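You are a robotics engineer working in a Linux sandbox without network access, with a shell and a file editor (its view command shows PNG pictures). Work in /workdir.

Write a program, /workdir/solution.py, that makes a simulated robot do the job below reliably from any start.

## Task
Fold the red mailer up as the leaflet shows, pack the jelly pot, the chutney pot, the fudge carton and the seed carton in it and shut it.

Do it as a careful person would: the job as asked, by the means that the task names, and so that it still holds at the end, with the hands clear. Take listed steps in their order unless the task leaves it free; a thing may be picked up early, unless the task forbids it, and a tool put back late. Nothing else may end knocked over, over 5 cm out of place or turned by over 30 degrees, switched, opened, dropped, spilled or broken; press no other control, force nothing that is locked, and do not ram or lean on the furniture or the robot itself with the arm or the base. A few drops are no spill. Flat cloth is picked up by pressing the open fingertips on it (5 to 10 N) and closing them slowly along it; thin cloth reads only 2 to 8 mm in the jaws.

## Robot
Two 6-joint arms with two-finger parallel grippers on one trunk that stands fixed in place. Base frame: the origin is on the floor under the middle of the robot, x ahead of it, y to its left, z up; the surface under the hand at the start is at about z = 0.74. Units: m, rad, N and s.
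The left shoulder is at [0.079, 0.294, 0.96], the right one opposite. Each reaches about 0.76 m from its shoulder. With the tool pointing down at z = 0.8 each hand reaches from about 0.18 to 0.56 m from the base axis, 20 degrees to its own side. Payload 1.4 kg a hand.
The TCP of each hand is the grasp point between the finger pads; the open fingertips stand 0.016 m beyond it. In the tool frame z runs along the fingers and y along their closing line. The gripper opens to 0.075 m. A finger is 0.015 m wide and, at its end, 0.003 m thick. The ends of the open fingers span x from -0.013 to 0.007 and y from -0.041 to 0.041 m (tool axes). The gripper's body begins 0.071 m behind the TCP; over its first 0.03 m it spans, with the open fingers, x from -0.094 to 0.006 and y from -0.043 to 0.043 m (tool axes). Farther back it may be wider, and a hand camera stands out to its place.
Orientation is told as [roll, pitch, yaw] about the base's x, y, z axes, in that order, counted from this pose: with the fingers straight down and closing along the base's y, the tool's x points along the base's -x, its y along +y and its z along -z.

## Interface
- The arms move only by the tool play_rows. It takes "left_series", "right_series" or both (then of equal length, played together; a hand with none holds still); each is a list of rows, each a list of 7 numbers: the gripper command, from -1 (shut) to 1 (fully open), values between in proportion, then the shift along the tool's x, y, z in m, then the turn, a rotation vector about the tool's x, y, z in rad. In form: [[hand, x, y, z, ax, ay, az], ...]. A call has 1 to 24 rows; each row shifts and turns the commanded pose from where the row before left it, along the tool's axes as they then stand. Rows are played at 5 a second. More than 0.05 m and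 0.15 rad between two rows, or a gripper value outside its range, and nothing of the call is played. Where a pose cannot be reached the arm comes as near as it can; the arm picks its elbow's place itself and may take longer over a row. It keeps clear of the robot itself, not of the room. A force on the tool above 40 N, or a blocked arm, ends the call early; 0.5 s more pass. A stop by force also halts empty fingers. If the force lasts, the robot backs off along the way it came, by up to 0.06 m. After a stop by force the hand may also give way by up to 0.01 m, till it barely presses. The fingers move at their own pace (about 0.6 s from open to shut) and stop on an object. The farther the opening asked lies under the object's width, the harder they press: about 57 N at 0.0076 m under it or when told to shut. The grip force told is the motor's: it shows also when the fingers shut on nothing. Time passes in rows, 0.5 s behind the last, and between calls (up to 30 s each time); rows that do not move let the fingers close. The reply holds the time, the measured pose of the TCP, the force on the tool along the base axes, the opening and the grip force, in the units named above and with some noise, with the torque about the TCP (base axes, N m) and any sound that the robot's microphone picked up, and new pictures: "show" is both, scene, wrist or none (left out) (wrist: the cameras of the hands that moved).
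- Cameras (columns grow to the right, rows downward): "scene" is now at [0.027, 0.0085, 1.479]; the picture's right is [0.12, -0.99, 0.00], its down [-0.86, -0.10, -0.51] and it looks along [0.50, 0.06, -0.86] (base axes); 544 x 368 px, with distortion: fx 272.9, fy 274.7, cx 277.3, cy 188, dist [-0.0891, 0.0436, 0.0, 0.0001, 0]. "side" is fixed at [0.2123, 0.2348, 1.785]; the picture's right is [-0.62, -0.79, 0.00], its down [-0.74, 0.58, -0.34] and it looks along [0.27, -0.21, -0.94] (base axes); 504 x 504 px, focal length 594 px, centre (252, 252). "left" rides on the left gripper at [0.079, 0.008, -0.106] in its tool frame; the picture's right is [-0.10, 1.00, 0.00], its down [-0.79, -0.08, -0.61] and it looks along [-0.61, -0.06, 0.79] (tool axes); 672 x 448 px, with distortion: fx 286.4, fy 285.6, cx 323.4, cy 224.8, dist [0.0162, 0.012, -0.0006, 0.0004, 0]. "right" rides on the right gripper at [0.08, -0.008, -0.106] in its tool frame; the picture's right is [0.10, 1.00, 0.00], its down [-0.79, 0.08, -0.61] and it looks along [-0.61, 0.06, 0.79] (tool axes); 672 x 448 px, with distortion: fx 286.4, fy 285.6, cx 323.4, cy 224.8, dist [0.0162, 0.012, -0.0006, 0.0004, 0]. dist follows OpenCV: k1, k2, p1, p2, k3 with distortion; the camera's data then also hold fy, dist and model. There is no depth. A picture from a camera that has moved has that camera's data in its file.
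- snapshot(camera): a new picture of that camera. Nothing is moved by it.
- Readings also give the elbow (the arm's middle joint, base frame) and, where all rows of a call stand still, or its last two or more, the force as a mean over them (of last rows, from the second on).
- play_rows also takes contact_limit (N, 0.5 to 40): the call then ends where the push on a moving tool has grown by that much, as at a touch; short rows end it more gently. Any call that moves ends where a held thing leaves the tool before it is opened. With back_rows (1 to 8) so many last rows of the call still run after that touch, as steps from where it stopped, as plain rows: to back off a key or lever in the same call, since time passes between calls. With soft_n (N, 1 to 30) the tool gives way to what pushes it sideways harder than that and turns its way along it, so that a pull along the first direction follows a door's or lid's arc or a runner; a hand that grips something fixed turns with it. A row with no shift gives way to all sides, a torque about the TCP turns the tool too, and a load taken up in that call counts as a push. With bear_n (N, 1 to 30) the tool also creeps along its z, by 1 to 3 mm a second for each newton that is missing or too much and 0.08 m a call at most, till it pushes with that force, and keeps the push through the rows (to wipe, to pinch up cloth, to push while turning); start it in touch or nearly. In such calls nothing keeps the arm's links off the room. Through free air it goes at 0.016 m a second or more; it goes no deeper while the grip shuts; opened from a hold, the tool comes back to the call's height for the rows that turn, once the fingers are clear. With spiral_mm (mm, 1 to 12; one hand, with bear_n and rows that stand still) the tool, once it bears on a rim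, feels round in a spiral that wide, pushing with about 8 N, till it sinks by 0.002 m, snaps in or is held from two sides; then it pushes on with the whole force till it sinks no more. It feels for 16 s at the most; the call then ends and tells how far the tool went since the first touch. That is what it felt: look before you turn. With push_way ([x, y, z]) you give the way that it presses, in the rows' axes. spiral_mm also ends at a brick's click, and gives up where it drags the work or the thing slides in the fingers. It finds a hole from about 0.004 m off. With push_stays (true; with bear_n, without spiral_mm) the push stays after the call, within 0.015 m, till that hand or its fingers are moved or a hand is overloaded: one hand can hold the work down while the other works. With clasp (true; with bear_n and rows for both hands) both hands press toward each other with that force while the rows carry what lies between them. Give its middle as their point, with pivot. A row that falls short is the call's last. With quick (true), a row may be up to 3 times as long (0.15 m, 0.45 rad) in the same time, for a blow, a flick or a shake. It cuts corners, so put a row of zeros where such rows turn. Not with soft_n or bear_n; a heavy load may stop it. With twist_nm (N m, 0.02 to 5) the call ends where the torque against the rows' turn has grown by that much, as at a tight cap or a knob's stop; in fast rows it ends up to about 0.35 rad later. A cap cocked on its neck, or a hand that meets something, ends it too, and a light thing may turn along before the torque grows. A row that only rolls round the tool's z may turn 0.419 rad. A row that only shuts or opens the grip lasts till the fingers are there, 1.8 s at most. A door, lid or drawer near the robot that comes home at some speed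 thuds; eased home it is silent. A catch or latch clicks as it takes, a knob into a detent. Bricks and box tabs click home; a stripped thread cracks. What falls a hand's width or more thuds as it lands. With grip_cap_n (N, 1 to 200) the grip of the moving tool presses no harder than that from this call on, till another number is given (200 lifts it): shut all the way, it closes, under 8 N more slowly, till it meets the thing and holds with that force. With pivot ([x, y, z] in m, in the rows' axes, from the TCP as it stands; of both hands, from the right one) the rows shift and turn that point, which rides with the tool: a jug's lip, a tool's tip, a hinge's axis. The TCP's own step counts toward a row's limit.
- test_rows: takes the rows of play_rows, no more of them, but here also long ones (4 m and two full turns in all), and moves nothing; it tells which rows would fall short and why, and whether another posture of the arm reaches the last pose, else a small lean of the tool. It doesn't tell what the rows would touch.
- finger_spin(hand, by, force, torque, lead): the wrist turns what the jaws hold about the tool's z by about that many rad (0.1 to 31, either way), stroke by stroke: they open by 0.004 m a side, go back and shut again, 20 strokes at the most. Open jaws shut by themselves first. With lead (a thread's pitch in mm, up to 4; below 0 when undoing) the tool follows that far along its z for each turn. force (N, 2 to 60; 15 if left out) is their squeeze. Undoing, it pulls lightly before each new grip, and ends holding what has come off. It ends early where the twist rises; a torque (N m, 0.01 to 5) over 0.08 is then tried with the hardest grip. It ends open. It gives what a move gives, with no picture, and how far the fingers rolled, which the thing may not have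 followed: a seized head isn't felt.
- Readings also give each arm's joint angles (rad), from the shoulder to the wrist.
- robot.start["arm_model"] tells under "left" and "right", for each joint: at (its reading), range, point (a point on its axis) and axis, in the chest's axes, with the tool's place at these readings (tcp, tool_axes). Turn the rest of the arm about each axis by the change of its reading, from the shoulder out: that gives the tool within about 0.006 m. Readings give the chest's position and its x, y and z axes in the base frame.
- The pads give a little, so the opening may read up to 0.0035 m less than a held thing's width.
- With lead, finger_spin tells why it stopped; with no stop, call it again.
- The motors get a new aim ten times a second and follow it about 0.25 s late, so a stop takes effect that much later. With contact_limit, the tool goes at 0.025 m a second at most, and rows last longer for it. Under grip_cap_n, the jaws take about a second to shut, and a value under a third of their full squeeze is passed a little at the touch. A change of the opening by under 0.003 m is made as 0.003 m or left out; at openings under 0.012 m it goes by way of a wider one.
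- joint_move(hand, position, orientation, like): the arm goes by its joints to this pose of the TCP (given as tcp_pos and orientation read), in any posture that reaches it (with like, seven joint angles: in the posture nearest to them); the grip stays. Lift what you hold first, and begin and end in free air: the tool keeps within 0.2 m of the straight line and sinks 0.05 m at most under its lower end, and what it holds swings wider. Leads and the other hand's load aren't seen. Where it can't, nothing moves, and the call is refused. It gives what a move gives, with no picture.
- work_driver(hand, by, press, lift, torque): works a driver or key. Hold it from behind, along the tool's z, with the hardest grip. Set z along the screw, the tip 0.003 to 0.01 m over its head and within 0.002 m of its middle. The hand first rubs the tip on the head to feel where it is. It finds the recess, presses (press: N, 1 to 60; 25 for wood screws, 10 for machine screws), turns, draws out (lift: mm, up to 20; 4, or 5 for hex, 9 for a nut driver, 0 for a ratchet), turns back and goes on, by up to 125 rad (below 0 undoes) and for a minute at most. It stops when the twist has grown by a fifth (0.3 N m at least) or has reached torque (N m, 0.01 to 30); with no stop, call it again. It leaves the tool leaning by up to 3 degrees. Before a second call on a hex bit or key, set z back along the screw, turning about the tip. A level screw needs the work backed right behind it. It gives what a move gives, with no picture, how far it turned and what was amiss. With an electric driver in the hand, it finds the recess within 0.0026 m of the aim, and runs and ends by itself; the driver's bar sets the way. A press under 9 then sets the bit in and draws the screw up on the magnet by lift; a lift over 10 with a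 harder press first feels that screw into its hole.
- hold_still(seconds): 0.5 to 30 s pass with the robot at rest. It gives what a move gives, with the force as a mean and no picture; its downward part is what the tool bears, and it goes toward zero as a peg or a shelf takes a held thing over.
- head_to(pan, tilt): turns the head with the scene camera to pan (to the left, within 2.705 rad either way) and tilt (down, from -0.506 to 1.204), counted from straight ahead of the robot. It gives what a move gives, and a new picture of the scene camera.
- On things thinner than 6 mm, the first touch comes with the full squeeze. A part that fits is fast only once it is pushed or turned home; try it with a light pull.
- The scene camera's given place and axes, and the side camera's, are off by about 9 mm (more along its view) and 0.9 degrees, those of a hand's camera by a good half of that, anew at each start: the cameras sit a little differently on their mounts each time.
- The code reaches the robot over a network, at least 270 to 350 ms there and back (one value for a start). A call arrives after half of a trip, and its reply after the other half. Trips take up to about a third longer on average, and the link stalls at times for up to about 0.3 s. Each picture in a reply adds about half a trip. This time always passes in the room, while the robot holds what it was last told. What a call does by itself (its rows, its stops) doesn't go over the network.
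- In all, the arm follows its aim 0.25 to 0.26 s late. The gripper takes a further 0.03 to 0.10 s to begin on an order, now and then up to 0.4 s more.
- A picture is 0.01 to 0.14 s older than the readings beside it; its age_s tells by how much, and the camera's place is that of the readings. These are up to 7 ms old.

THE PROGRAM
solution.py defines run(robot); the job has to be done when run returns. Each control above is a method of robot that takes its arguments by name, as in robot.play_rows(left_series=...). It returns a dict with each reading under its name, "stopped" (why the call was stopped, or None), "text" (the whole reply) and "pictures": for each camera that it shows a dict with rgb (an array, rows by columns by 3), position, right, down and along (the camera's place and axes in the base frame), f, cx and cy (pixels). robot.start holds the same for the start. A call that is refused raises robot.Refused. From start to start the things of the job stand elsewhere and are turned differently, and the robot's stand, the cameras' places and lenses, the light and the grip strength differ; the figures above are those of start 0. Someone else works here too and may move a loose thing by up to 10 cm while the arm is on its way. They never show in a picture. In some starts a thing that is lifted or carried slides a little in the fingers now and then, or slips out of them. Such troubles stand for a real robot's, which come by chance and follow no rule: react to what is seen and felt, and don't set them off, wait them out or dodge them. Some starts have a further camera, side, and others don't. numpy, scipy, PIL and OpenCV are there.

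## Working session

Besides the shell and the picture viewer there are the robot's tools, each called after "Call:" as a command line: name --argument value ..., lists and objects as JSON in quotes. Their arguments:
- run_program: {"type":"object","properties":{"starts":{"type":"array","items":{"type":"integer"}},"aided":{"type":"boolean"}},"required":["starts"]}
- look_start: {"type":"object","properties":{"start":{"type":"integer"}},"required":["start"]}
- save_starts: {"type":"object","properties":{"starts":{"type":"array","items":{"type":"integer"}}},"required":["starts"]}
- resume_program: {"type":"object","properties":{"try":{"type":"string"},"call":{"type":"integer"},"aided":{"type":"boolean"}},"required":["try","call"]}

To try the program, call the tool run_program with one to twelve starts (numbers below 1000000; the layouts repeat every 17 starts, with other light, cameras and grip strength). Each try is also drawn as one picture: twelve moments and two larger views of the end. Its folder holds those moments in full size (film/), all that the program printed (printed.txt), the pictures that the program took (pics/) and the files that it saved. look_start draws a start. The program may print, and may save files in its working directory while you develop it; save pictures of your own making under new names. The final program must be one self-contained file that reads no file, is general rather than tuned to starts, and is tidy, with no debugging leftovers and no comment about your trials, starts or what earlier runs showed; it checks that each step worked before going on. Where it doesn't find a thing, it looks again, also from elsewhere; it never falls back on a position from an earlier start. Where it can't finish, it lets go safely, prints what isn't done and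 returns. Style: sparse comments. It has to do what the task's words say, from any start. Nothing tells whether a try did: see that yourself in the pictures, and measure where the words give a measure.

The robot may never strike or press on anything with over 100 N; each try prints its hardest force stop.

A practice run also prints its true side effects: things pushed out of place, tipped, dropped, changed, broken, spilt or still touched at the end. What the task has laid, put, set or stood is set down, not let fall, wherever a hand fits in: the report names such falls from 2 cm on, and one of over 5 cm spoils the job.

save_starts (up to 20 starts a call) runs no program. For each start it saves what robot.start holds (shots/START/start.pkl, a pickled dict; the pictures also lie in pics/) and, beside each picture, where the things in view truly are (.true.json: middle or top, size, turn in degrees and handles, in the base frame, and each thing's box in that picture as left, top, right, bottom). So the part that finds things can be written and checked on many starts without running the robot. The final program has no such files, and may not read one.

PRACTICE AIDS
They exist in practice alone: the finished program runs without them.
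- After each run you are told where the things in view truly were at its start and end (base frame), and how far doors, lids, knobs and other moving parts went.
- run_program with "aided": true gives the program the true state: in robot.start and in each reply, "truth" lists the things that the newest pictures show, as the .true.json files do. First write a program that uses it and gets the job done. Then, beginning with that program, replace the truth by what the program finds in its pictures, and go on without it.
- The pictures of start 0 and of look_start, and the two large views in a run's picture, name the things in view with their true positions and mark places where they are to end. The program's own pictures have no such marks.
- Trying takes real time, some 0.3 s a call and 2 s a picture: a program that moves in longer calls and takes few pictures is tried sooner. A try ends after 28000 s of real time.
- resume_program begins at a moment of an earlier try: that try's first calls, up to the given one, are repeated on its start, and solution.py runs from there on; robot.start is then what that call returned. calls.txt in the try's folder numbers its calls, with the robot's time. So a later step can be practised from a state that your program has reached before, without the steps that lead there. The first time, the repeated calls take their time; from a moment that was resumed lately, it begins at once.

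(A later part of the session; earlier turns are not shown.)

```bash
cd /workdir/src && cat fold.py pack.py lid.py
```

```text
def behind(out, hinge, r, angle, off=0.):
    """A point at r from a hinge of the base, off behind a wall that stands at this angle."""
    return out * (hinge + r * cd(angle) + off * sd(angle)) + UP * (CARD / 2 + r * sd(angle) - off * cd(angle))


class Folding(Dragging):
    """Raises the front and back walls while the blank lies crosswise."""

    def crosswise(self):
        """The hand at the front wall, the hand at the lid, and the way to the robot in the mailer's frame."""
        return ('right', 'left', -U) if cd(self.box.yaw) > 0 else ('left', 'right', U)

    def pad(self, out, side, tip, tilt, gap=.07, forward=0, finger=1):
        """The open hand with its outer (1) or inner (-1) fingertip at tip."""
        along = leaning(out, tilt) * cd(forward) - side * sd(forward)
        return (*self.pose(tip + finger * (UP * sd(tilt) - out * cd(tilt)) * gap / 2, along, side), gap)

    def pushing(self, hand, pose, tip, force):
        """The command for a pose in which the hand pushes at tip with that force, both in the mailer's frame."""
        return (*loaded(hand, *pose[:2], self.box.world(tip), self.box.R @ force), *pose[2:])

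    def finger(self, hand, tip, along, camera, force=0 * U):
        return self.pushing(hand, (*self.pose(tip, along, camera), 0), tip, force)

    def press(self, hand, tip, along, camera, force=17, high=.04):
        """Holds the mailer down with a shut hand."""
        a = self.arms
        self.approach(hand, lambda: self.finger(hand, tip + UP * high, along, camera))
        a.move(hand, self.pose(tip + UP * (high - .025), along, camera))
        a.settle(hand)
        self.holds[hand] = 'base'
        a.move(hand, self.pose(tip, along, camera), self.finger(hand, tip, along, camera, -UP * force), step=.01)
        say(self, 'press', [hand])  #D

    def on_panel(self, name, point, **angles):
        """Where a point of the flat blank is with hinges at these angles, and its panel's turn."""
        R, shift = frames({**self.box.ang, **self.known, **angles})[name]
        return R @ np.asarray(point, float) + shift, R

    def at_flap(self, hand, name, at, angle, along, camera):
        """The shut hand behind the point `at` of a flap that stands at this angle."""
        return self.finger(hand, self.on_panel(name, (*at, -.0035), **{name: angle})[0], along, camera)

    def push_flap(self, hand, name, at, force, stages, harder=0.):
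        """Folds a flap through stages (angle, fingers, camera) with about that force, and that much harder at the end.
        It pushes more where the hand falls behind."""
        a, m, extra = self.arms, self.box, np.zeros(3)
        for k, (angle, *turn) in enumerate(stages + stages[-1:] * (2 if harder else 1)):
            tip, R = self.on_panel(name, (*at, -.0035), **{name: angle})
            bent = np.clip((angle - m.ang[name]) / (12 + max(0, m.ang[name]) / 2), 0, 1)
            a.move(hand, self.finger(hand, tip, *turn, R[:, 2] * (force * bent + harder * (k >= len(stages))) + extra), step=.012)
            say(self, f'{name} {angle:.0f} {np.round(tip * 1e3)}', [hand])  #D
            extra += .8 * a.lacking(hand, m.world(tip)) @ m.R * (bent > 0)
            extra *= min(1, (force + 1.5) / (np.linalg.norm(extra) + 1e-9))

    def bend(self, hand, name, at, force, stages, seconds, harder=0.):
        """Overfolds a flap, lets the crease take a set, and backs off as the flap springs back."""
        self.push_flap(hand, name, at, force, stages, harder)
        self.wait(seconds)
        say(self, 'held', [hand])  #D
        self.arms.move(hand, *[self.at_flap(hand, name, at, *stage) for stage in stages[::-1] if stage[0] > stages[-1][0] / 2 - 22], step=.02)

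    def fold(self, name, least, act, expected):
        self.until(lambda: self.box.ang[name] > least, act, f'the fold "{name}" does not stay', expected)

    def prise(self):
        """Lifts the lid by friction on its far edge till its creases keep it off the table. True if it held."""
        a, (_, hand, near) = self.arms, self.crosswise()

        def at(beyond, angle, up, along=0., down=0.):
            tip = behind(V, .059, .2255 + beyond, angle, CARD / 2) + UP * up
            return self.pushing(hand, self.pad(V, near, tip, 11 - 1.2 * angle), tip, -along * (V * cd(angle) + UP * sd(angle)) - down * UP)

        self.travel(hand, at(.012, 0, .04))
        a.move(hand, at(.012, 0, .012))
        a.settle(hand)
        a.move(hand, *[at(.012, 0, 0, down=3)] * 2, step=.006)
        floor = self.box.local(a.point(hand))[2] - .035 * sd(11)
        a.move(hand, at(-.012, 0, floor, down=3.2), at(-.005, 0, floor, along=6, down=3.2), step=.006)
        say(self, 'push', [hand])  #D
        a.move(hand, *[at(-.005, x, 0, along=6) for x in np.linspace(0, 32, 9)], step=.012)
        say(self, 'up', [hand])  #D
        self.wait(3)
        held = a.push(hand) @ self.box.R @ V < -2.5
        a.move(hand, at(.025, 32, 0), step=.02)
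        self.look(dict(lid=6 if held else 1))
        say(self, 'prised', [hand])  #D
        return held

    def raise_lid(self):
        a, (f, b, near) = self.arms, self.crosswise()
        self.press(f, vec(0, -.025, CARD), leaning(-V, 47), near)
        self.look()
        if not any(self.prise() for _ in range(4)):
            raise Mishap('the lid does not come off the table')
        self.travel(b, self.pad(V, near, V * .31 + UP * .04, 48))
        a.move(b, self.pad(V, near, V * .303 + UP * .012, 48))
        a.settle(b)
        a.move(b, *[self.pad(V, near, vec(0, v, .004), 48) for v in (.303, .25)], step=.008)
        say(self, 'under', [b])  #D
        arc = [self.pad(V, near, behind(V, .059, .19, x, .003), min(48, 98 - .8 * x)) for x in range(10, 91, 10)]
        a.move(b, *arc, step=.025)
        self.wait(4)
        say(self, 'raised', [b])  #D
        a.move(b, *arc[:3:-1], self.pad(V, near, behind(V, .059, .26, 45), 45), step=.025)
        self.let_go(f, .03)

    def see_saw(self):
        """Tips the blank by its lid to get a finger under the front wall."""
        a, (f, b, near) = self.arms, self.crosswise()

        def on_lid(angle):
            return self.finger(b, behind(V, .059, .15, angle, -.005), leaning(V, 25) - .2 * near, near)

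        def low(v, z):
            return self.finger(f, near * .022 + vec(0, v, z), leaning(-V, 55), near)

        self.travel(f, low(-.15, .03))
        a.move(f, low(-.15, .012))
        self.travel(b, on_lid(self.box.ang['back'] + 40))
        a.move(b, *[on_lid(x) for x in (60, 45, 30, 15)], step=.015)
        say(self, 'tipped')  #D
        a.move(f, low(-.085, .008), step=.015)
        a.move(b, *[on_lid(x) for x in (30, 50, 75)], step=.015)
        self.look(dict(front=28))

    def front_wall(self):
        a, (f, b, near) = self.arms, self.crosswise()
        turn, u = (leaning(-V, 55), near), .022 * near[0]
        if self.box.ang['front'] < 30:
            self.see_saw()
        else:
            self.travel(f, self.at_flap(f, 'front', (u, -.14), 20, *turn))
        self.press(b, vec(u, .005, CARD), leaning(V, 25) - .15 * near, near, high=.06)
        self.look(dict(front=max(30, self.box.ang['front'])))
        if self.box.ang['front'] < 12:
            raise Mishap('the finger is not under the front wall')
        a.move(f, self.at_flap(f, 'front', (u, -.104), 18, *turn), step=.012)
        self.bend(f, 'front', (u, -.104), 5.3, [(x, *turn) for x in (35, 52, 69, 86, 103, 121, 138, 152)], 15, harder=4)
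        a.move(f, self.at_flap(f, 'front', (u, -.15), 40, *turn))
        self.let_go(b, .09)

    def behind_lid(self, *angles):
        return [(x, leaning(V, np.clip(125 - .8 * x, 15, 55)), self.crosswise()[2]) for x in angles]

    def under_lid(self, r, angle):
        return self.at_flap(self.crosswise()[1], 'back', (0, .059 + r), *self.behind_lid(angle)[0])

    def raise_back_wall(self):
        a, (f, b, near) = self.arms, self.crosswise()
        self.travel(b, self.under_lid(.265, 9))
        a.move(b, *[self.under_lid(*x) for x in ((.255, 3), (.2, 4), (.2, 20), (.2, 38))], step=.02)
        self.look()
        self.press(f, vec(0, .01, CARD), leaning(-V, 25) - .15 * near, near, 14, .06)
        self.look()
        a.move(b, *[self.under_lid(*x) for x in ((.2, 43), (.2, 58), (.195, 72), (.14, 72), (.1, 70))], step=.02)
        say(self, 'under', [b])  #D
        self.bend(b, 'back', (0, .149), 2.4, self.behind_lid(78, 92, 104), 3)
        a.move(b, self.under_lid(.1, 55), self.under_lid(.11, 35), step=.02)
        self.let_go(f, .08)

    def back_wall(self):
        """Overfolds the back wall, with the other hand as a stop at the front."""
        a, (f, b, near) = self.arms, self.crosswise()

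        def block(v, z, force=0):
            return self.finger(f, near * .022 + vec(0, v, z), leaning(-V, 55), near, -UP * force)

        self.travel(b, self.under_lid(.11, 35))
        self.approach(f, lambda: block(-.095, .02))
        a.move(f, block(-.066, .01))
        a.settle(f)
        a.move(f, block(-.066, .002), block(-.066, .002, 6), step=.008)
        say(self, 'block')  #D
        self.bend(b, 'back', (0, .117), 3.8, self.behind_lid(55, 72, 89, 106, 126, 148), 15)
        a.play({b: [self.under_lid(.11, 50)], f: [block(-.07, .012), block(-.12, .04)]})

    def end_walls(self):
        self.fold('back', 26, self.raise_lid, dict(back=33, lid=10))
        self.fold('front', 80, self.front_wall, dict(front=87, fearL=-14, fearR=-14))
        self.fold('back', 43, self.raise_back_wall, dict(back=50))
        self.fold('back', 77, self.back_wall, dict(back=83, lid=8))


class Packing(Walls):
    def in_tray(self, at):
        return (np.abs(self.box.local(at)[:2]) < (.08, .045)).all()

    def pack(self, name):
        slot, tilt = SLOTS_IN_TRAY[name]
        self.find_goods(name)
        if self.in_tray(self.goods[name][0]):
            self.packed.append(name)
            return
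        ways = self.grips(name, (tilt, tilt + 5, tilt - 5))
        if not ways:
            self.park(name)
            return
        hand, heading, tilt, size = ways[0]
        self.take(name, hand, heading, tilt, size)
        self.look()
        place = self.box.world((*slot, CARD))
        self.carry(name, hand, tilt, size, place, self.box.yaw + 90, .075)
        miss, at, yaw = match_good(self.view(hand), name, place)
        print(name, 'packed', miss, self.box.local(at), wrap(yaw - self.box.yaw - 90, 90), self.box.local(self.robot.true(self.robot.T[name]['centre'])) if name in self.robot.T else '')  #D
        if miss < .4 and self.in_tray(at):
            self.packed.append(name)
        self.aside(hand)

    def pack_all(self):
        self.face_robot(.011)
        self.aside()
        for name in SLOTS_IN_TRAY:
            self.until(lambda: name in self.packed, lambda: self.pack(name), f'the {name} is not packed', tries=6)


def coming(s, azimuth, tilt):
    """Fingers and camera of a hand that comes from the mailer's side s (azimuth 0) or from its front (90)."""
    out = s * U * cd(azimuth) - V * sd(azimuth)
    return leaning(out, tilt), out


# A stroke at a wing: its angle, and the azimuth that the fingers come from.
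WING = ((-24, -12), (0, -14), (25, -9), (50, 4), (75, 20), (100, 37), (125, 52), (152, 66))


class Closing(Packing):
    def tuck_grip(self, hand, lid=0, tuck=0, out=0., down=0):
        s, _ = side_of(hand)
        along = vec(-s * sd(38), -cd(38), 0)
        tip, _ = self.on_panel('tuck', (s * .028, .256, CARD / 2), lid=lid, tuck=tuck)
        along = rx(90 + max(lid + tuck, 4 * (lid < 0))) @ along
        return self.pushing(hand, self.pose(tip - along * out, along, s * U), tip, vec(0, sd(lid) * .8, -1) * down)

    def hold_tuck(self, hand):
        """Takes the lid by its tuck flap and holds it upright."""
        a = self.arms

        def grip(out=0.):
            return self.tuck_grip(hand, self.box.ang['lid'], self.box.ang['tuck'], out)

        if self.holds.get(hand) == 'tuck':
            return
        if self.holds.get(OTHER[hand]) == 'tuck':
            self.aside(OTHER[hand])
            self.look(dict(lid=-10))
        self.approach(hand, lambda: (*grip(.05), .05))
        a.move(hand, grip(.047))
        a.settle(hand)
        a.move(hand, grip(), step=.02)
        self.holds[hand] = 'tuck'
        a.move(hand, *[(*grip(), gap) for gap in (.012, .012, 0, 0, 0)], self.tuck_grip(hand, down=5), step=.02)
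        self.look(dict(lid=0, tuck=0))
        say(self, 'tuck held', [hand])  #D
        self.check_hold(hand)

    def wing(self, hand):
        a, (s, letter) = self.arms, side_of(hand)
        name = 'wing' + letter
        self.hold_tuck(OTHER[hand])
        stages = [(angle, *coming(s, azimuth, 50)) for angle, azimuth in from_behind(WING, self.box.ang[name])]

        def beside(stage, r):
            return self.at_flap(hand, name, (s * (.092 + r), .183), *stage)

        self.travel(hand, beside(stages[0], .066))
        a.move(hand, beside(stages[0], .037))
        a.settle(hand)
        self.bend(hand, name, (s * .129, .183), 3.2, stages[1:], 5)
        a.move(hand, beside((55, *coming(s, 8, 50)), .05), beside((50, *coming(s, 5, 50)), .1), step=.02)

    def turn_tuck(self, hand='right'):
        """Turns the held tuck flap over; the lid leans back to add to what the wrist can turn."""
        a = self.arms
        self.hold_tuck(hand)
        self.hold_front(OTHER[hand])
        for lid, tuck in ((0, 30), (-8, 65), (-22, 97), (-35, 112), (-45, 124)):
            a.move(hand, self.tuck_grip(hand, lid, tuck, down=2))
            say(self, f'turn {lid} {tuck}', [hand])  #D
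        self.wait(6)
        a.move(hand, *[self.tuck_grip(hand, lid, tuck, down=1) for lid, tuck in ((-30, 105), (-10, 84), (3, 74))])
        say(self, 'back', [hand])  #D
        self.let_go(hand, .05)

    def fork(self, hand, lid, tuck, inward=0., closing=0., wider=0., up=0., r=.035):
        """The open hand with its front fingertip on the tuck flap and its rear one on the lid."""
        s, pitch = side_of(hand)[0], .55 * max(lid, 0)
        tip = self.on_panel('tuck', (s * .02, .232 + r, -.001), tuck=tuck, lid=lid)[0] + UP * up
        gap = (r * sd(tuck) + .003) / cd(lid - pitch) + wider
        pose = self.pose(tip + rx(pitch) @ V * gap / 2, rx(pitch) @ slant(s, 35, 0), s * U)
        return self.pushing(hand, (*pose, gap), tip, rx(lid) @ (-inward * UP - closing * V))

    def on_lid(self, hand, z, force=0., u=.05):
        s, _ = side_of(hand)
        return self.finger(hand, vec(s * u, -.02, z), *coming(s, 15, 45), -UP * force)

    def shut(self, hand='right'):
        a, other = self.arms, OTHER[hand]

        def over(up):
            return self.fork(hand, self.box.ang['lid'], self.box.ang['tuck'], up=up, r=.04, wider=.016)

        self.travel(other, self.on_lid(other, .13, u=.17))
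        self.approach(hand, lambda: over(.04))
        a.move(hand, over(.012))
        a.settle(hand)
        a.move(hand, over(0), step=.01)
        for x in ((0, 85, 2.5, 0, .016), (0, 100, 4.5, 0, .016), (0, 112, 6.5, 0, .016), (0, 112, 6.5), (15, 112, 5, 1), (32, 112, 4, 1.5),
                  (48, 112, 3, 2), (60, 112, 2.5, 2), (70, 110, 2, 2.2), (78, 103, 2, 2.5)):
            a.move(hand, *[self.fork(hand, *x)] * 2, step=.01)
            say(self, f'fork {x}', [hand])  #D
        a.move(other, self.on_lid(other, .115), self.on_lid(other, .08, 3), step=.015)
        say(self, 'over')  #D
        p, R = a.pose(hand)
        a.move(hand, (p - R[:, 2] * .01, R), (p - R[:, 2] * .08, R), step=.012)
        say(self, 'out')  #D
        for z, f in ((.07, 4), (.061, 5), (.061, 10)):
            a.move(other, *[self.on_lid(other, z, f)] * 2, step=.01)
            say(self, f'press {f}', [other])  #D
        self.wait(4)
        a.move(other, self.on_lid(other, .065), self.on_lid(other, .13), step=.015)

    def fold_lid_flaps(self):
        for hand in ('right', 'left'):
            name = 'wing' + side_of(hand)[1]
            self.fold(name, 84, lambda: self.wing(hand), {name: 92})
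        self.fold('tuck', 60, self.turn_tuck, dict(lid=0, tuck=68))

    def shut_lid(self):
        self.until(lambda: self.box.ang['lid'] > 84, self.shut, 'the lid does not stay shut', dict(lid=90, tuck=90), dict(lid=53, tuck=60), tries=1)
```

```bash
cd /workdir/src && cat walls.py debug.py
```

```text
def side_of(hand):
    """With the lid away from the robot: the sign of u on this hand's side, and that side's letter."""
    return (-1, 'L') if hand == 'left' else (1, 'R')


def slant(s, lean, forward):
    """Fingers that come from the mailer's side s and from its front, by these angles."""
    return -s * U * np.tan(np.radians(lean)) + V * np.tan(np.radians(forward)) - UP


def from_behind(stroke, angle):
    """A stroke from the last of its stages on that is well short of a flap at this angle."""
    return stroke[max(0, sum(stage[0] < angle - 22 for stage in stroke) - 1):]


# A stroke at an ear: its angle, and the slant of the fingers there.
BACK_EAR_OUT = ((-25, 48, 0), (5, 48, 0), (30, 48, 10), (60, 48, 25), (80, 48, 40), (95, 48, 45))
BACK_EAR_IN = ((20, 45, 35), (45, 40, 32), (70, 35, 28), (90, 30, 28), (112, 25, 28), (133, 20, 28), (152, 20, 28))
FRONT_EAR = ((-45, 30, 15), (-20, 30, 15), (0, 30, 15), (22, 30, 12), (45, 30, 8), (68, 28, 5), (90, 25, 3), (112, 22, 0), (133, 20, 0), (152, 20, 0))


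HOME = vec(.405, 0, TABLE)


class Walls(Folding):
    """Turns the ears in and rolls the side walls over them, with the lid away from the robot."""

    def pinch(self, hand, part, tip, along, camera, force=6, gap=.045):
        """Takes hold of an upright part from above and presses the mailer down by it."""
        if self.holds.get(OTHER[hand]) in ('front', 'ear'):
            self.aside(OTHER[hand])
        self.approach(hand, lambda: (*self.pose(tip + UP * .05, along, camera), gap))
        a, at = self.arms, self.pose(tip, along, camera)
        a.move(hand, self.pose(tip + UP * .045, along, camera))
        a.settle(hand)
        a.move(hand, at, step=.02)
        self.holds[hand] = part
        a.move(hand, *[(*at, g) for g in (.012, .012, 0, 0, 0)], self.finger(hand, tip, along, camera, -UP * force))
        say(self, 'pinch', [hand])  #D
        self.check_hold(hand)

    def check_hold(self, hand):
        if not .0008 < self.arms.opening(hand) < .013:
            raise Mishap(f'the {hand} hand has no hold')

    def hold_front(self, hand):
        s, _ = side_of(hand)
        if self.holds.get(hand) != 'front':
            u, z, lean, gap = (.048, .04, 45, .03) if self.packed else (.055, .027, 33, .045)
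            self.pinch(hand, 'front', vec(s * u, -.0605, z), slant(s, lean, 0), s * U, 6.5, gap)
            self.look(dict(front=89))

    def hold_ear(self, hand):
        """Takes a back ear and stands the back wall upright by it; a leaning wall's ear would block the side wall."""
        s, letter = side_of(hand)

        def grip(back):
            tip, _ = self.on_panel('bear' + letter, (s * .136, .087, CARD / 2), back=back, **{'bear' + letter: 90})
            return tip, rx(back - 90) @ slant(s, 0, 49), -V

        if self.holds.get(hand) != 'ear':
            self.pinch(hand, 'ear', *grip(self.box.ang['back']), force=0)
            self.arms.move(hand, self.finger(hand, *grip(92), -UP * 8), step=.01, turn=.06)
            say(self, 'ear held', [hand])  #D
            self.look(dict(back=89))

    def hold_side(self, hand):
        if self.holds.get(hand) != 'side':
            self.pinch(hand, 'side', vec(side_of(hand)[0] * .0995, -.01, .032), slant(0, 0, 28), -V, force=8)
            self.look()

    def turn(self):
        """Takes the mailer by its front wall and turns its lid away from the robot."""
        a, hand = self.arms, 'left' if cd(self.box.yaw) > 0 else 'right'
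        s, _ = side_of(hand)
        tip, turn, way = vec(0, -.061, .027), (slant(s, 18, 0), s * U), []
        self.aside()
        self.pinch(hand, 'front', tip, *turn, force=0)
        m = self.box
        for f in np.linspace(0, 1, 9):
            self.box = m.moved(*(HOME - m.o)[:2] * f ** 3, f * wrap(-90 - m.yaw, 180))
            way.append(self.pose(tip + UP * .002, *turn))
        try:
            a.move(hand, *way, self.pose(tip, *turn), turn=.08)
        finally:
            closing = a.pose(hand)[1] @ way[0][1].T
            yaw = m.yaw + np.degrees(np.arctan2(closing[1, 0], closing[0, 0]))
            self.box = Mailer((*(a.point(hand) - rz(yaw) @ tip)[:2], TABLE), yaw, m.ang)
        say(self, 'turned', [hand])  #D
        self.aside()

    def face_robot(self, within=.02, **angles):
        self.until(lambda: np.linalg.norm((self.box.o - HOME)[:2] * (1, .6)) < within and abs(wrap(self.box.yaw + 90, 180)) < 400 * within,
                   self.turn, 'the mailer does not come into place', angles)

    def ear(self, hand, name, camera, stroke, seconds):
        a, (s, _), t = self.arms, side_of(hand), 1 if name[0] == 'b' else -1
        self.hold_front(OTHER[hand])
        stages = [(angle, slant(s, lean, forward), camera) for angle, lean, forward in from_behind(stroke, self.box.ang[name])]

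        def beside(stage, r, z):
            return self.at_flap(hand, name, (s * (.1 + r), t * (.059 + z)), *stage)

        self.travel(hand, beside(stages[0], .08, .05))
        a.move(hand, beside(stages[0], .075, .025), beside(stages[0], .035, .025))
        a.settle(hand)
        self.bend(hand, name, (s * .135, t * .084), 1.7, stages[1:], seconds)
        last = next(stage for stage in stages if stage[0] > stages[-1][0] / 2 - 22)
        a.move(hand, beside(last, .06, .035), beside(last, .085, .065), step=.02)

    def ears(self, hand):
        s, letter = side_of(hand)
        for name, least, camera, stroke, seconds in (('bear' + letter, 36, -V, BACK_EAR_OUT, 2), ('bear' + letter, 76, s * U, BACK_EAR_IN, 5),
                                                     ('fear' + letter, 76, s * U, FRONT_EAR, 5)):
            self.fold(name, least, lambda: self.ear(hand, name, camera, stroke, seconds), {name: .57 * stroke[-1][0]})

    def lean_lid(self, hand='left'):
        """Leans the lid back, out of the way of the side flaps and the hands."""
        a, (s, _) = self.arms, side_of(hand)

        def at(angle, r=.09):
            return self.finger(hand, vec(s * .04, .0575 + r * sd(angle), .06 + r * cd(angle)), slant(s, 20, 62), -V)

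        self.hold_ear(OTHER[hand])
        self.travel(hand, at(-40, .11))
        a.move(hand, *[at(x) for x in (-20, 0, 20, 37)], step=.02)
        self.wait(3)
        say(self, 'leant')  #D
        a.move(hand, at(20), at(-10), at(-40, .11), step=.025)

    def tipped(self, pose, out, angle):
        """A holding hand's pose with the mailer's side `out` raised by that angle."""
        m = self.box
        turn, pivot = rotv(m.R @ np.cross(out, UP) * np.radians(angle)), m.world(-out * .16)
        return pivot + turn @ (pose[0] - pivot) + UP * .004, turn @ pose[1]

    def bent(self, letter):
        return max(0, self.box.ang['top' + letter] + self.box.ang['inner' + letter])

    def inner_finger(self, hand, tip, tilt, gap, force=0 * U, forward=28):
        return self.pushing(hand, self.pad(side_of(hand)[0] * U, -V, tip, tilt, gap, forward, -1), tip, force)

    def raise_side(self, hand):
        """Stands a side flap up. The holding hand tips the mailer a little, so that a finger gets under the flap."""
        a, holder, (s, letter) = self.arms, OTHER[hand], side_of(hand)
        out, bent = s * U, self.bent(letter)

        def low(u, z=.011):
            return self.inner_finger(hand, out * u + UP * z, 48, 0, forward=10)

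        self.travel(hand, low(.25, .04))
        a.move(hand, low(.245))
        a.settle(hand)
        if self.box.ang['outer' + letter] < 18:
            down, level = a.aim[holder], a.pose(holder)
            a.move(holder, level, *[self.tipped(level, out, 5.5)] * 2, step=.01)
            say(self, 'tipped')  #D
            try:
                a.move(hand, low(.205), step=.012)
            finally:
                a.move(holder, level, down, step=.01)
            say(self, 'down')  #D
            self.look({'outer' + letter: 7})
        a.move(hand, *[self.inner_finger(hand, behind(out, .103, .1 - bent / 4000, x * (1 + bent / 270), .005), 48 - x / 20, x / 90 * .04,
                                         1.3 * (UP * cd(x) - out * sd(x)), 10 + x / 5) for x in range(15, 91, 15)], step=.012)
        self.look({'outer' + letter: 85, **({} if bent > 15 else {'top' + letter: 8, 'inner' + letter: 7})})
        say(self, 'upright', [hand])  #D

    def raise_side_again(self, hand):
        """Stands up a side wall that has sprung open."""
        s, letter = side_of(hand)

        def at(angle, r=.05, force=0.):
            tip = behind(s * U, .103, r, angle, .003)
            return self.pushing(hand, self.pad(s * U, -V, tip, min(55, 69 - .45 * angle), OPEN, 10 + angle / 5), tip, force * (UP * cd(angle) - s * U * sd(angle)))

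        start = min(self.box.ang['outer' + letter], 50) - 10
        p, R, gap = at(start)
        self.travel(hand, (p - R[:, 2] * .07, R, gap))
        self.arms.move(hand, *[at(start + f * (90 - start), force=3.5 * f) for f in np.linspace(0, 1, 5)], step=.012)
        self.look({'outer' + letter: 90})
        say(self, 'upright', [hand])  #D

    def roll_side(self, hand):
        """Rolls the inner wall over with one finger and squeezes it against the outer wall."""
        a, (s, letter) = self.arms, side_of(hand)
        out, bent = s * U, self.bent(letter)

        def rolled(bend, tilt, gap, push):
            tip = (out * (.103 - .0068 * sd(bend / 2) - .038 * sd(bend) + .003 * cd(bend))
                   + UP * (.0597 + .0068 * cd(bend / 2) + .038 * cd(bend) + .003 * sd(bend)))
            return self.inner_finger(hand, tip, tilt, gap, -push * UP * sd(bend) - out * max(push * cd(bend), 3.5 * (bent > 50)))

        def astride(z, tilt, gap, force=0 * U):
            tip = out * .1045 + UP * z
            return self.pushing(hand, self.pad(out, -V, tip, tilt, gap, 28), tip, force)

        a.move(hand, *[rolled(*x) for x in ((22, 42, .055, 3), (45, 40, .06, 3), (68, 35, .06, 3), (90, 30, .058, 3),
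                                            (112, 18, .049, 4), (135, 6, .04, 6)) if x[0] > min(bent - 25, 80)], step=.008)
        say(self, 'rolled', [hand])  #D
        for down in (3, 6, 9):
            a.move(hand, astride(.024, 0, .032, -UP * down), *[astride(.016, 0, .028, -UP * down)] * 2, step=.006)
            say(self, 'deep', [hand])  #D
            u, _, z = self.box.local(a.point(hand))
            if z < .018 and s * u < .11:
                break
        else:
            raise Mishap('the inner wall does not go down')
        self.holds[hand] = 'side'
        for tilt, gap in ((0, .028), (4, .022), (9, .016), (9, .011), (4, 0), (0, 0)):
            a.move(hand, *[astride(.013, tilt, gap)] * 2)
            say(self, f'{tilt} {gap}', [hand])  #D
        p, R = a.pose(hand)
        with suppress(Mishap):
            a.move(hand, *[(*loaded(hand, p, R, p, self.box.R @ unit(slant(0, 0, 18)) * 22), 0)] * 3, step=.008, grip_cap_n=10)
        self.wait(2)
        say(self, 'dragged', [hand])  #D
        self.let_go(hand, .075)

    def seat(self, hand):
        """Presses the tabs home. True if the wall's top bore the push."""
        s, _ = side_of(hand)
        self.press(hand, vec(s * .0955, -.008, .0625), slant(0, 0, 8), s * U, force=21)
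        self.wait(1)
        say(self, 'seated', [hand])  #D
        height = self.box.local(self.arms.point(hand))[2]
        self.let_go(hand, .1 - height)
        return height > .05

    def side_wall(self, hand, hold):
        a, (_, letter) = self.arms, side_of(hand)
        clicks, presses, names = a.clicks, [], [panel + letter for panel in ('outer', 'top', 'inner')]
        shut, sprung = dict(zip(names, (90, 82, 98))), dict(zip(names, (58, 38, 66)))

        def stands():
            return self.box.ang[names[0]] > 74 and self.bent(letter) > 142

        def roll():
            hold(OTHER[hand])
            if not stands():
                (self.raise_side if self.bent(letter) < 60 else self.raise_side_again)(hand)
                if self.box.ang[names[0]] < 72 or abs(self.box.local(a.point(hand))[0]) > .143:
                    raise Mishap('the side flap has not come up')
                self.roll_side(hand)
                self.look(shut, sprung)
                say(self, 'let go', [hand])  #D
            if stands():
                presses.append(self.seat(hand))

        self.until(lambda: stands() and (a.clicks > clicks or sum(presses) > 1), roll, 'a side wall does not lock', shut, sprung, tries=5)
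        self.known.update(zip(names, (89.6, 86, 94)), **dict.fromkeys(('front', 'back', 'fear' + letter, 'bear' + letter), 89.4))

    def side_walls(self):
        self.until(lambda: self.box.ang['lid'] < -3, self.lean_lid, 'the lid does not lean back', dict(lid=-10))
        self.side_wall('left', self.hold_ear)
        self.side_wall('right', self.hold_side)


import time, pickle, os, traceback, glob
np.set_printoptions(precision=3, suppress=True, linewidth=200)
STD = ('t:', 'left_', 'right_', 'chest', 'head', 'left joints', 'right joints', 'stops so far')
TRUE_NAME = {'front': 'front wall', 'back': 'back wall', 'lid': 'lid', 'tuck': 'tuck flap'}
for _n, _s in (('R', 'right'), ('L', 'left')):
    for _a, _b in (('fear', 'front ear'), ('bear', 'back ear'), ('outer', 'outer wall'), ('top', 'wall top'), ('inner', 'inner wall'), ('wing', 'lid wing')):
        TRUE_NAME[_a + _n] = _s + ' ' + _b
_print, AGAIN, SPY = print, [], []


def print(*a, show=False):
    """Details go to log.txt; only headlines to the reply."""
    with open('log.txt', 'a') as f: _print(*a, file=f)
    if show: _print(*a)
    if str(a[0]).startswith('Trying'): AGAIN.append(SPY[0].n)


def _plain(v):
    if isinstance(v, (Mailer, Table)): return (type(v).__name__, v.__dict__)
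    return v


class Spy:
    """Wraps the robot: logs replies and keeps the truth."""
    def __init__(s, robot):
        s._r = robot; s.start = robot.start; s.Refused = robot.Refused; s.T = {}; s.n = 0; s.t = 0; s.job = None; s.told = {}; s.gauge = (np.eye(3), np.zeros(3), 0); s.fresh = set(); s.wrong = []
        s.note(robot.start, 'start'); SPY.append(s)
    def note(s, r, name):
        for t in r.get('truth') or []: s.T[t['name']] = t; s.fresh.add(t['name'])
        s.t = r.get('t', s.t)
        r = dict(r); r['text'] = r.get('text', '')[:400] if r.get('stopped') else ''; r.pop('arm_model', None)
        with open('log.pkl', 'ab') as f: pickle.dump(dict(n=s.n, call=name, r=r), f)
        if s.job: s.keep()
    def keep(s, **more):
        a = s.job.arms; keep = {k: _plain(v) for k, v in s.job.__dict__.items() if k not in ('robot', 'arms')}
        d = dict(t=s.t, n=s.n, arms=(a.aim, a.sent, a.lead, a.gap), trail=a.trail, clicks=a.clicks, T=s.T, job=keep, off=OFF, gauge=s.gauge, **more)
        with open('state.pkl', 'ab') as f: pickle.dump(d, f)
        if 'mark' in more:
            with open(f"mark_{s.t:.1f}.pkl", 'wb') as f: pickle.dump({**d, 'tcp': [a.now[h + '_tcp_pos'] for h in SIDE]}, f)
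    def __getattr__(s, name):
        f = getattr(s._r, name)
        def g(**kw):
            r = f(**kw); s.n += 1; s.note(r, name)
            if name in ('play_rows', 'hold_still'):
                extra = [l[:150] for l in r['text'].split('\n') if l and not l.startswith(STD)]
                if extra: print(f'  >>#{s.n}', extra)
            return r
        return g
    def ang(s):
        return {k: s.T['red mailer ' + v]['now'] for k, v in TRUE_NAME.items() if 'red mailer ' + v in s.T}
    def true(s, p): return s.gauge[0] @ np.asarray(p, float) + s.gauge[1]
    def mailer(s):
        t = s.T['red mailer']; yaw = t['yaw'] + s.gauge[2]; tilt = t['tilt'] if t['tilt'] > 6 else 0
        o = s.true(vec(*t['centre'][:2], TABLE)) - rz(yaw) @ V * .059 * (1 - cd(tilt))
        return Mailer(o, yaw, {**s.ang(), 'base': tilt})
    def set_gauge(s, m):
        if 'red mailer' in s.T:
            t = s.T['red mailer']; d = wrap(m.yaw - t['yaw'], 180); s.gauge = (rz(d), m.o - rz(d) @ vec(*t['centre'][:2], TABLE), d)
    def angles(s):
        new = {k: a for k, a in s.ang().items() if abs(a - s.told.get(k, 0)) > 1.4}; s.told.update(new)
        return ' '.join(f"{k}={a:.0f}" for k, a in new.items())


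def say(job, tag='', hands=SIDE, at=TIP, show=False):
    s, a, m = job.robot, job.arms, job.box
    o = f'#{s.n} {tag} '
    for h in hands:
        o += f"{h[0]}{np.round(m.local(a.point(h, at)) * 1e3).astype(int)} F{np.round(m.R.T @ a.push(h), 1)} g{a.opening(h) * 1e3:.0f} "
    if 'red mailer' in s.T:
        t = s.T['red mailer']
        o += f"| M{np.round(m.local(s.true(t['centre'])) * 1e3).astype(int)} y{wrap(t['yaw'] + s.gauge[2] - m.yaw, 180):.0f} t{t['tilt']} | {s.angles()}"
    print(o, show=show)


def begin(cls, robot):
    """When resumed: takes up the state that the earlier try had at that moment."""
    j = cls(Spy(robot)); j.robot.job = j; t = robot.start['t']
    if t > .3:
        names = [f for dt in (0, .1, -.1) for pat in ('marks/*', 'runs/*/mark') for f in sorted(glob.glob(f'/workdir/{pat}_{t + dt:.1f}.pkl'))[::-1]]
        ds = [pickle.load(open(f, 'rb')) for f in names]
        d = next(d for d in ds if np.abs(np.array(d['tcp']) - [robot.start[h + '_tcp_pos'] for h in SIDE]).max() < .002)
        j.arms.trail, j.arms.clicks = d['trail'], d['clicks']
        j.arms.aim, j.arms.sent, j.arms.lead, j.arms.gap = d['arms']; j.robot.T = {**d['T'], **j.robot.T}; j.robot.gauge = d['gauge']; j.robot.n = d['n']; j.resumed = d['mark']
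        for c in OFF: OFF[c][:] = d['off'][c]
        for k, v in d['job'].items():
            if isinstance(v, tuple) and v and isinstance(v[0], str) and v[0] in ('Mailer', 'Table'):
                o = object.__new__(globals()[v[0]]); o.__dict__.update(v[1]); v = o
            if k != 'resumed': setattr(j, k, v)
        if d.get('synthetic'):
            j.arms = Arms(j.robot); j.box = j.robot.mailer()
        j.robot.angles()
    return j


def stages(j, steps, upto=None):
    """Runs (name, function) steps, from the resumed one on; marks a moment to resume at before each."""
    names = [n for n, _ in steps]; t0 = time.time(); heads = []
    try:
        for name, f in steps[names.index(j.resumed) if getattr(j, 'resumed', None) else 0:]:
            j.wait(.5); j.robot.keep(mark=name); heads.append(f'{name}@{j.robot.n}'); print('==', heads[-1])
            f()
            if name == upto: break
    except Exception as e:
        print(traceback.format_exc()); heads.append(f'FAILED #{j.robot.n} {e!r}')
    print(' '.join(heads), f'| again {AGAIN} wrong {j.robot.wrong} t {j.robot.t:.0f} real {time.time() - t0:.0f}', ' '.join(f'{k}={a:.0f}' for k, a in j.robot.ang().items() if abs(a) > 2), show=True)


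class Truthful:
    """Runs the tracker, logs its errors and, with FALLBACK, replaces what is badly wrong by the truth."""
    def look(s, *guesses):
        prior = s.box; r = s.robot; r.fresh = set(); t0 = time.process_time()
        super().look(*guesses)
        free, *others = guesses or [{}]
        if 'red mailer' not in r.T:
            r.keep(look=free, others=others, truth=_plain(s.box), prior=_plain(prior), fresh=set())
            print(f"  look#{r.n} share {s.box.share:.2f}", s.box.o[:2], f'{s.box.yaw:.1f}', ' '.join(f'{k}={a:.0f}' for k, a in s.box.ang.items() if abs(a - prior.ang[k]) > 3)); return
        T, m = r.mailer(), s.box
        fresh = {k for k, v in TRUE_NAME.items() if 'red mailer ' + v in r.fresh} | {'base'}
        r.keep(look=free, others=others, truth=_plain(T), prior=_plain(prior), fresh=fresh)
        d, y = T.local(m.o) * 1e3, wrap(m.yaw - T.yaw, 180)
        bad = {k: m.ang[k] - T.ang[k] for k in fresh if abs(m.ang[k] - T.ang[k]) > 6}
        wrong = [k for k, e in bad.items() if abs(e) > 16 and k[:3] not in ('top', 'inn')]; lost = np.abs(d).max() > 7 or abs(y) > 4
        print(f"  look#{r.n} d[{d[0]:.0f} {d[1]:.0f}] y{y:.1f} sh{m.share:.2f} {time.process_time() - t0:.0f}s", ' '.join(f'{k}={T.ang[k]:.0f}{e:+.0f}' for k, e in bad.items()), 'WRONG' * bool(wrong or lost))
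        if wrong or lost:
            r.wrong.append(r.n)
            if FALLBACK: s.box = Mailer(*((T.o, T.yaw) if lost else (m.o, m.yaw)), {**m.ang, **{k: T.ang[k] for k in (fresh if lost else bad)}})
FALLBACK = True
```

```bash
cd /workdir && for s in 1 4 5 14 6; do echo "--- $s"; ./lg 065_start$s pack flaps | grep -v "^  File\|^    " | head -40; done
```

```text
--- 1
== pack@573
 look#582 d[-0 1] y-0.7 sh0.70 1s 
 look#585 d[1 3] y0.2 sh0.68 0s 
#589 pinch r[-1 -60 28] F[-0.3 0.1 -1.5] g2 |  front=90 topL=88
#590 turned r[0 -61 28] F[-0.4 0 -2.7] g2 |  
 look#596 d[0 2] y-0.3 sh0.85 0s 
jelly pot miss 0.15925077 [0.005 0.005 0 ] 0 23.50476383468108 28
#606 gripped l[-450 -7 9] F[0.4 -0.7 1.9] g44 | M[0 -2 1] | 
 look#608 d[0 2] y-0.3 sh0.86 0s 
jelly pot in hand 0.6616812 [0.001 0.011 0 ]
#612 down l[-46 31 12] F[-0.1 -0.7 0.9] g44 | M[0 -2 6] y0 t4 | 
jelly pot packed 0.28686303 [-0.045 0.025 0.003] 0.022504517860596707 [-0.047 0.023 0.019]
chutney pot miss 0.100866616 [0.005 0.005 0 ] 0 21.5048973509107 20
#625 gripped l[-475 87 11] F[0.1 0.3 -0.2] g43 |  lid=-16
 look#627 d[0 3] y-0.5 sh0.85 0s 
chutney pot in hand 0.33609307 [0.001 0.003 0 ]
#632 down l[-44 -17 15] F[-0.1 0.1 -0.9] g43 | M[0 -3 1] | 
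chutney pot packed 0.5512495 [-0.042 -0.02 0.003] 0.15834893066235622 [-0.043 -0.021 0.019]
Traceback (most recent call last):
 File "solution.py", line 2044, in stages
 f()
 ~^^
 File "solution.py", line 1825, in pack_all
 self.until(lambda: name in self.packed, lambda: self.pack(name), f'the {name} is not packed', tries=6)
 ~~~~~~~~~~^^^^^^^^^^^^^^^^^^^^^^^^^^^^^^^^^^^^^^^^^^^^^^^^^^^^^^^^^^^^^^^^^^^^^^^^^^^^^^^^^^^^^^^^^^^^
 File "solution.py", line 1025, in until
 act()
 ~~~^^
 File "solution.py", line 1825, in <lambda>
 self.until(lambda: name in self.packed, lambda: self.pack(name), f'the {name} is not packed', tries=6)
 ~~~~~~~~~^^^^^^
 File "solution.py", line 1802, in pack
 self.find_goods(name)
 ~~~~~~~~~~~~~~~^^^^^^
 File "solution.py", line 1144, in find_goods
 raise Trouble('not to be seen: ' + ', '.join(name for name in names if name not in self.goods))
<run_path>.Trouble: not to be seen: chutney pot

cal@1 room@58 drag@127 ends@152 turn@282 earsR@302 earsL@366 lean@429 sideL@471 sideR@514 pack@573 FAILED #656 Trouble('not to be seen: chutney pot') | again [226, 442] wrong [224] t 1228 real 1832 front=90 bac
--- 4
== pack@605
 look#614 d[1 1] y0.5 sh0.72 0s 
#617 pinch r[0 -64 25] F[0.5 -0.1 2.1] g2 | M[-2 -5 1] | front=90
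#618 turned r[0 -61 25] F[0.2 -0 0.6] g2 | M[-1 -2 2] | 
 look#624 d[0 1] y-0.4 sh0.77 0s 
jelly pot miss 0.13322192 [0.003 0.004 0 ] 0 32.84813277044576 28
#633 gripped l[-521 -13 10] F[0.6 -0.4 1.2] g43 |  
 look#635 d[0 1] y-0.4 sh0.77 0s 
jelly pot in hand 0.78288376 [0.001 0.01 0 ]
#641 down l[-43 32 15] F[-0.2 0.1 -0.6] g43 | M[0 -1 5] y0 t4 | 
jelly pot packed 0.30333263 [-0.042 0.029 0.003] 0.6362652580849613 [-0.041 0.027 0.019]
chutney pot miss 0.0873332 [0.001 0.003 0 ] 0 19.653824058053427 20
#654 gripped l[-454 72 8] F[0.6 -0.7 2.7] g43 | M[-1 4 1] y-1 t0 | 
 look#656 d[0 2] y-0.4 sh0.77 0s 
chutney pot in hand 0.37924966 [0.001 0.01 0 ]
#661 down l[-47 -22 14] F[0.1 0.2 0.2] g43 | M[0 -2 1] | 
chutney pot packed 0.5864503 [-0.047 -0.028 0.003] 1.6625702938492992 [-0.046 -0.026 0.019]
Traceback (most recent call last):
 File "solution.py", line 2044, in stages
 f()
 ~^^
 File "solution.py", line 1825, in pack_all
 self.until(lambda: name in self.packed, lambda: self.pack(name), f'the {name} is not packed', tries=6)
 ~~~~~~~~~~^^^^^^^^^^^^^^^^^^^^^^^^^^^^^^^^^^^^^^^^^^^^^^^^^^^^^^^^^^^^^^^^^^^^^^^^^^^^^^^^^^^^^^^^^^^^
 File "solution.py", line 1025, in until
 act()
 ~~~^^
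 File "solution.py", line 1825, in <lambda>
 self.until(lambda: name in self.packed, lambda: self.pack(name), f'the {name} is not packed', tries=6)
 ~~~~~~~~~^^^^^^
 File "solution.py", line 1802, in pack
 self.find_goods(name)
 ~~~~~~~~~~~~~~~^^^^^^
 File "solution.py", line 1144, in find_goods
 raise Trouble('not to be seen: ' + ', '.join(name for name in names if name not in self.goods))
<run_path>.Trouble: not to be seen: chutney pot

cal@1 room@58 drag@169 ends@198 turn@317 earsR@337 earsL@397 lean@459 sideL@502 sideR@548 pack@605 FAILED #685 Trouble('not to be seen: chutney pot') | again [98, 123, 140, 474] wrong [538] t 1265 real 1877 fro
--- 5
== pack@528
 look#537 d[2 2] y0.9 sh0.47 1s innerL=87+7 topL=93-7 topR=94-8 innerR=86+8 
 look#540 d[2 1] y-0.2 sh0.72 0s innerL=87+7 topL=93-7 topR=94-8 innerR=86+8 
#544 pinch r[-2 -59 28] F[-0.9 0.5 -4.3] g2 | M[-1 -1 1] y-1 t0 | front=90 topR=94 topL=93
#545 turned r[0 -61 28] F[-0.2 0 -1 ] g2 |  
 look#551 d[3 4] y-0.8 sh0.74 0s 
jelly pot miss 0.16191891 [0 -0.001 0 ] 0 19.093492000485735 28
#561 gripped l[-457 89 11] F[0 -0 -0.5] g44 | M[-3 -4 1] y1 t0 | 
 look#563 d[3 4] y-0.8 sh0.74 0s innerL=87+7 topL=93-7 wingL=7-7 
jelly pot in hand 0.6377748 [0.001 0.01 0 ]
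#568 down l[-46 31 14] F[0.3 0.8 -1.7] g44 | M[-3 -4 7] y1 t5 | 
jelly pot packed 0.34988418 [-0.048 0.029 0.003] 1.5683429727207567 [-0.049 0.027 0.019]
chutney pot miss 0.087913334 [0.003 0 0 ] 0 24.135777853578176 20
#581 gripped l[-455 -17 9] F[0.2 -0.3 0.6] g43 | M[-4 2 1] y-1 t0 | 
 look#583 d[2 3] y-0.2 sh0.79 0s innerL=87+7 topL=93-7 wingL=7-7 
chutney pot in hand 0.36875826 [-0 0.001 0 ]
#588 down l[-45 -22 11] F[-0.5 -0.2 1.9] g43 | M[-2 -3 1] | 
chutney pot packed 0.5351019 [-0.047 -0.03 0.003] 2.9307831511636806 [-0.046 -0.03 0.019]
Traceback (most recent call last):
 File "solution.py", line 2044, in stages
 f()
 ~^^
 File "solution.py", line 1825, in pack_all
 self.until(lambda: name in self.packed, lambda: self.pack(name), f'the {name} is not packed', tries=6)
 ~~~~~~~~~~^^^^^^^^^^^^^^^^^^^^^^^^^^^^^^^^^^^^^^^^^^^^^^^^^^^^^^^^^^^^^^^^^^^^^^^^^^^^^^^^^^^^^^^^^^^^
 File "solution.py", line 1025, in until
 act()
 ~~~^^
 File "solution.py", line 1825, in <lambda>
 self.until(lambda: name in self.packed, lambda: self.pack(name), f'the {name} is not packed', tries=6)
 ~~~~~~~~~^^^^^^
 File "solution.py", line 1802, in pack
 self.find_goods(name)
 ~~~~~~~~~~~~~~~^^^^^^
 File "solution.py", line 1144, in find_goods
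 raise Trouble('not to be seen: ' + ', '.join(name for name in names if name not in self.goods))
<run_path>.Trouble: not to be seen: chutney pot

cal@1 room@58 drag@112 ends@137 turn@257 earsR@275 earsL@336 lean@399 sideL@423 sideR@468 pack@528 FAILED #612 Trouble('not to be seen: chutney pot') | again [85] wrong [207] t 1090 real 1801 front=90 back=90 l
--- 14
== pack@519
 look#528 d[0 2] y0.2 sh0.71 0s 
#531 pinch r[0 -60 30] F[-0.4 0.4 -2.2] g2 |  front=90
#532 turned r[0 -61 30] F[-0.4 -0.2 -1.3] g2 | M[-1 -1 3] y1 t1 | 
 look#538 d[-0 4] y0.5 sh0.73 0s 
jelly pot miss 0.18155241 [0.005 0.006 0 ] 0 25.982581803014913 28
#548 gripped l[-519 88 10] F[-0 -0 0.4] g43 | M[0 -4 1] y-1 t0 | 
 look#550 d[-0 4] y0.5 sh0.73 0s 
jelly pot in hand 0.60439914 [0 -0.005 0 ]
#556 down l[-42 35 18] F[0.2 1.3 -3.4] g43 | M[0 -3 7] y-1 t5 | 
jelly pot packed 0.33672237 [-0.041 0.028 0.003] 0.1087906987706333 [-0.041 0.026 0.019]
chutney pot miss 0.09149766 [0.001 0.006 0 ] 0 43.926425835253795 20
#569 gripped l[-457 -83 13] F[-0.2 0.6 -2.5] g43 | M[0 -3 1] y-1 t0 | lid=-17
 look#571 d[-0 3] y0.3 sh0.72 0s 
chutney pot in hand 0.37784892 [0 -0.005 0 ]
#575 down l[-46 -18 13] F[0.3 0.1 -0.9] g43 | M[0 -3 1] | 
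chutney pot packed 0.558512 [-0.046 -0.025 0.003] 0.3299013287814887 [-0.046 -0.026 0.019]
Traceback (most recent call last):
 File "solution.py", line 2044, in stages
 f()
 ~^^
 File "solution.py", line 1825, in pack_all
 self.until(lambda: name in self.packed, lambda: self.pack(name), f'the {name} is not packed', tries=6)
 ~~~~~~~~~~^^^^^^^^^^^^^^^^^^^^^^^^^^^^^^^^^^^^^^^^^^^^^^^^^^^^^^^^^^^^^^^^^^^^^^^^^^^^^^^^^^^^^^^^^^^^
 File "solution.py", line 1025, in until
 act()
 ~~~^^
 File "solution.py", line 1825, in <lambda>
 self.until(lambda: name in self.packed, lambda: self.pack(name), f'the {name} is not packed', tries=6)
 ~~~~~~~~~^^^^^^
 File "solution.py", line 1802, in pack
 self.find_goods(name)
 ~~~~~~~~~~~~~~~^^^^^^
 File "solution.py", line 1144, in find_goods
 raise Trouble('not to be seen: ' + ', '.join(name for name in names if name not in self.goods))
<run_path>.Trouble: not to be seen: chutney pot

cal@1 room@58 drag@113 ends@133 turn@253 earsR@273 earsL@337 lean@400 sideL@422 sideR@462 pack@519 FAILED #599 Trouble('not to be seen: chutney pot') | again [] wrong [204] t 1035 real 1657 front=90 back=90 lid
--- 6
== pack@540
 look#549 d[1 -1] y-0.4 sh0.67 1s innerL=87+7 topL=93-7 
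 look#552 d[2 0] y-0.3 sh0.74 0s innerL=87+7 topL=93-7 
#555 pinch r[0 -60 27] F[0.1 -0.3 0.5] g2 | M[-2 1 1] | front=90 topL=93
#556 turned r[0 -61 27] F[-0.1 -0.5 0.1] g2 | M[-2 0 2] | 
 look#562 d[1 1] y0.1 sh0.80 0s 
jelly pot miss 0.10765591 [-0.001 0.004 0 ] 0 74.80094368561942 28
#572 gripped l[-431 -136 9] F[1.1 -0.5 2.9] g43 |  
 look#574 d[1 1] y0.1 sh0.80 0s topL=93-7 innerL=87+7 
jelly pot in hand 0.60045 [0.001 0.009 0 ]
#578 down l[-45 32 13] F[0.1 0.2 -0.8] g43 | M[-1 -1 5] y-0 t3 | lid=-17
jelly pot packed 0.29581493 [-0.044 0.032 0.003] 0.43540042971388004 [-0.044 0.03 0.019]
chutney pot miss 0.08942425 [0.001 0.005 0 ] 0 23.345556280225303 20
#590 gripped l[-449 -20 11] F[-0 0.4 -1.8] g43 | M[-3 2 1] y-1 t0 | 
 look#592 d[1 1] y-0.4 sh0.73 0s topL=93-7 innerL=87+7 
chutney pot in hand 0.3796241 [0 -0.005 0 ]
#597 down l[-44 -18 14] F[-0.3 -0.3 0.6] g43 |  
chutney pot packed 0.5170126 [-0.043 -0.022 0.003] 1.9672191768862888 [-0.042 -0.023 0.019]
fudge carton miss 0.057474017 [0.003 -0.006 0 ] 2 334 23
#629 gripped r[455 3 9] F[0.4 0.7 -2.5] g34 |  
 look#631 d[1 1] y-0.4 sh0.76 0s 
fudge carton in hand 0.18872616 [0 -0.011 0 ]
#635 down r[49 18 9] F[-0.3 1 -3 ] g34 |  back=89 lid=-20
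fudge carton packed 0.19920552 [0.048 0.01 0.003] -0.018445708772034664 [0.048 0.011 0.013]
seed carton miss 0.14582744 [0.004 -0.006 0 ] 2 336 23
#648 gripped r[476 102 6] F[-0.8 -0.8 2.7] g38 |  lid=-17
 look#650 d[0 2] y0.0 sh0.79 0s 
seed carton in hand 0.44045353 [-0.001 0.001 0 ]
#653 down r[3 5 8] F[-0.2 0.1 -0.6] g38 | M[0 -2 1] | 
seed carton packed 0.5323818 [0.002 0.003 0.003] 1.5206278404597384 [0.003 0.004 0.012]
== flaps@660
```

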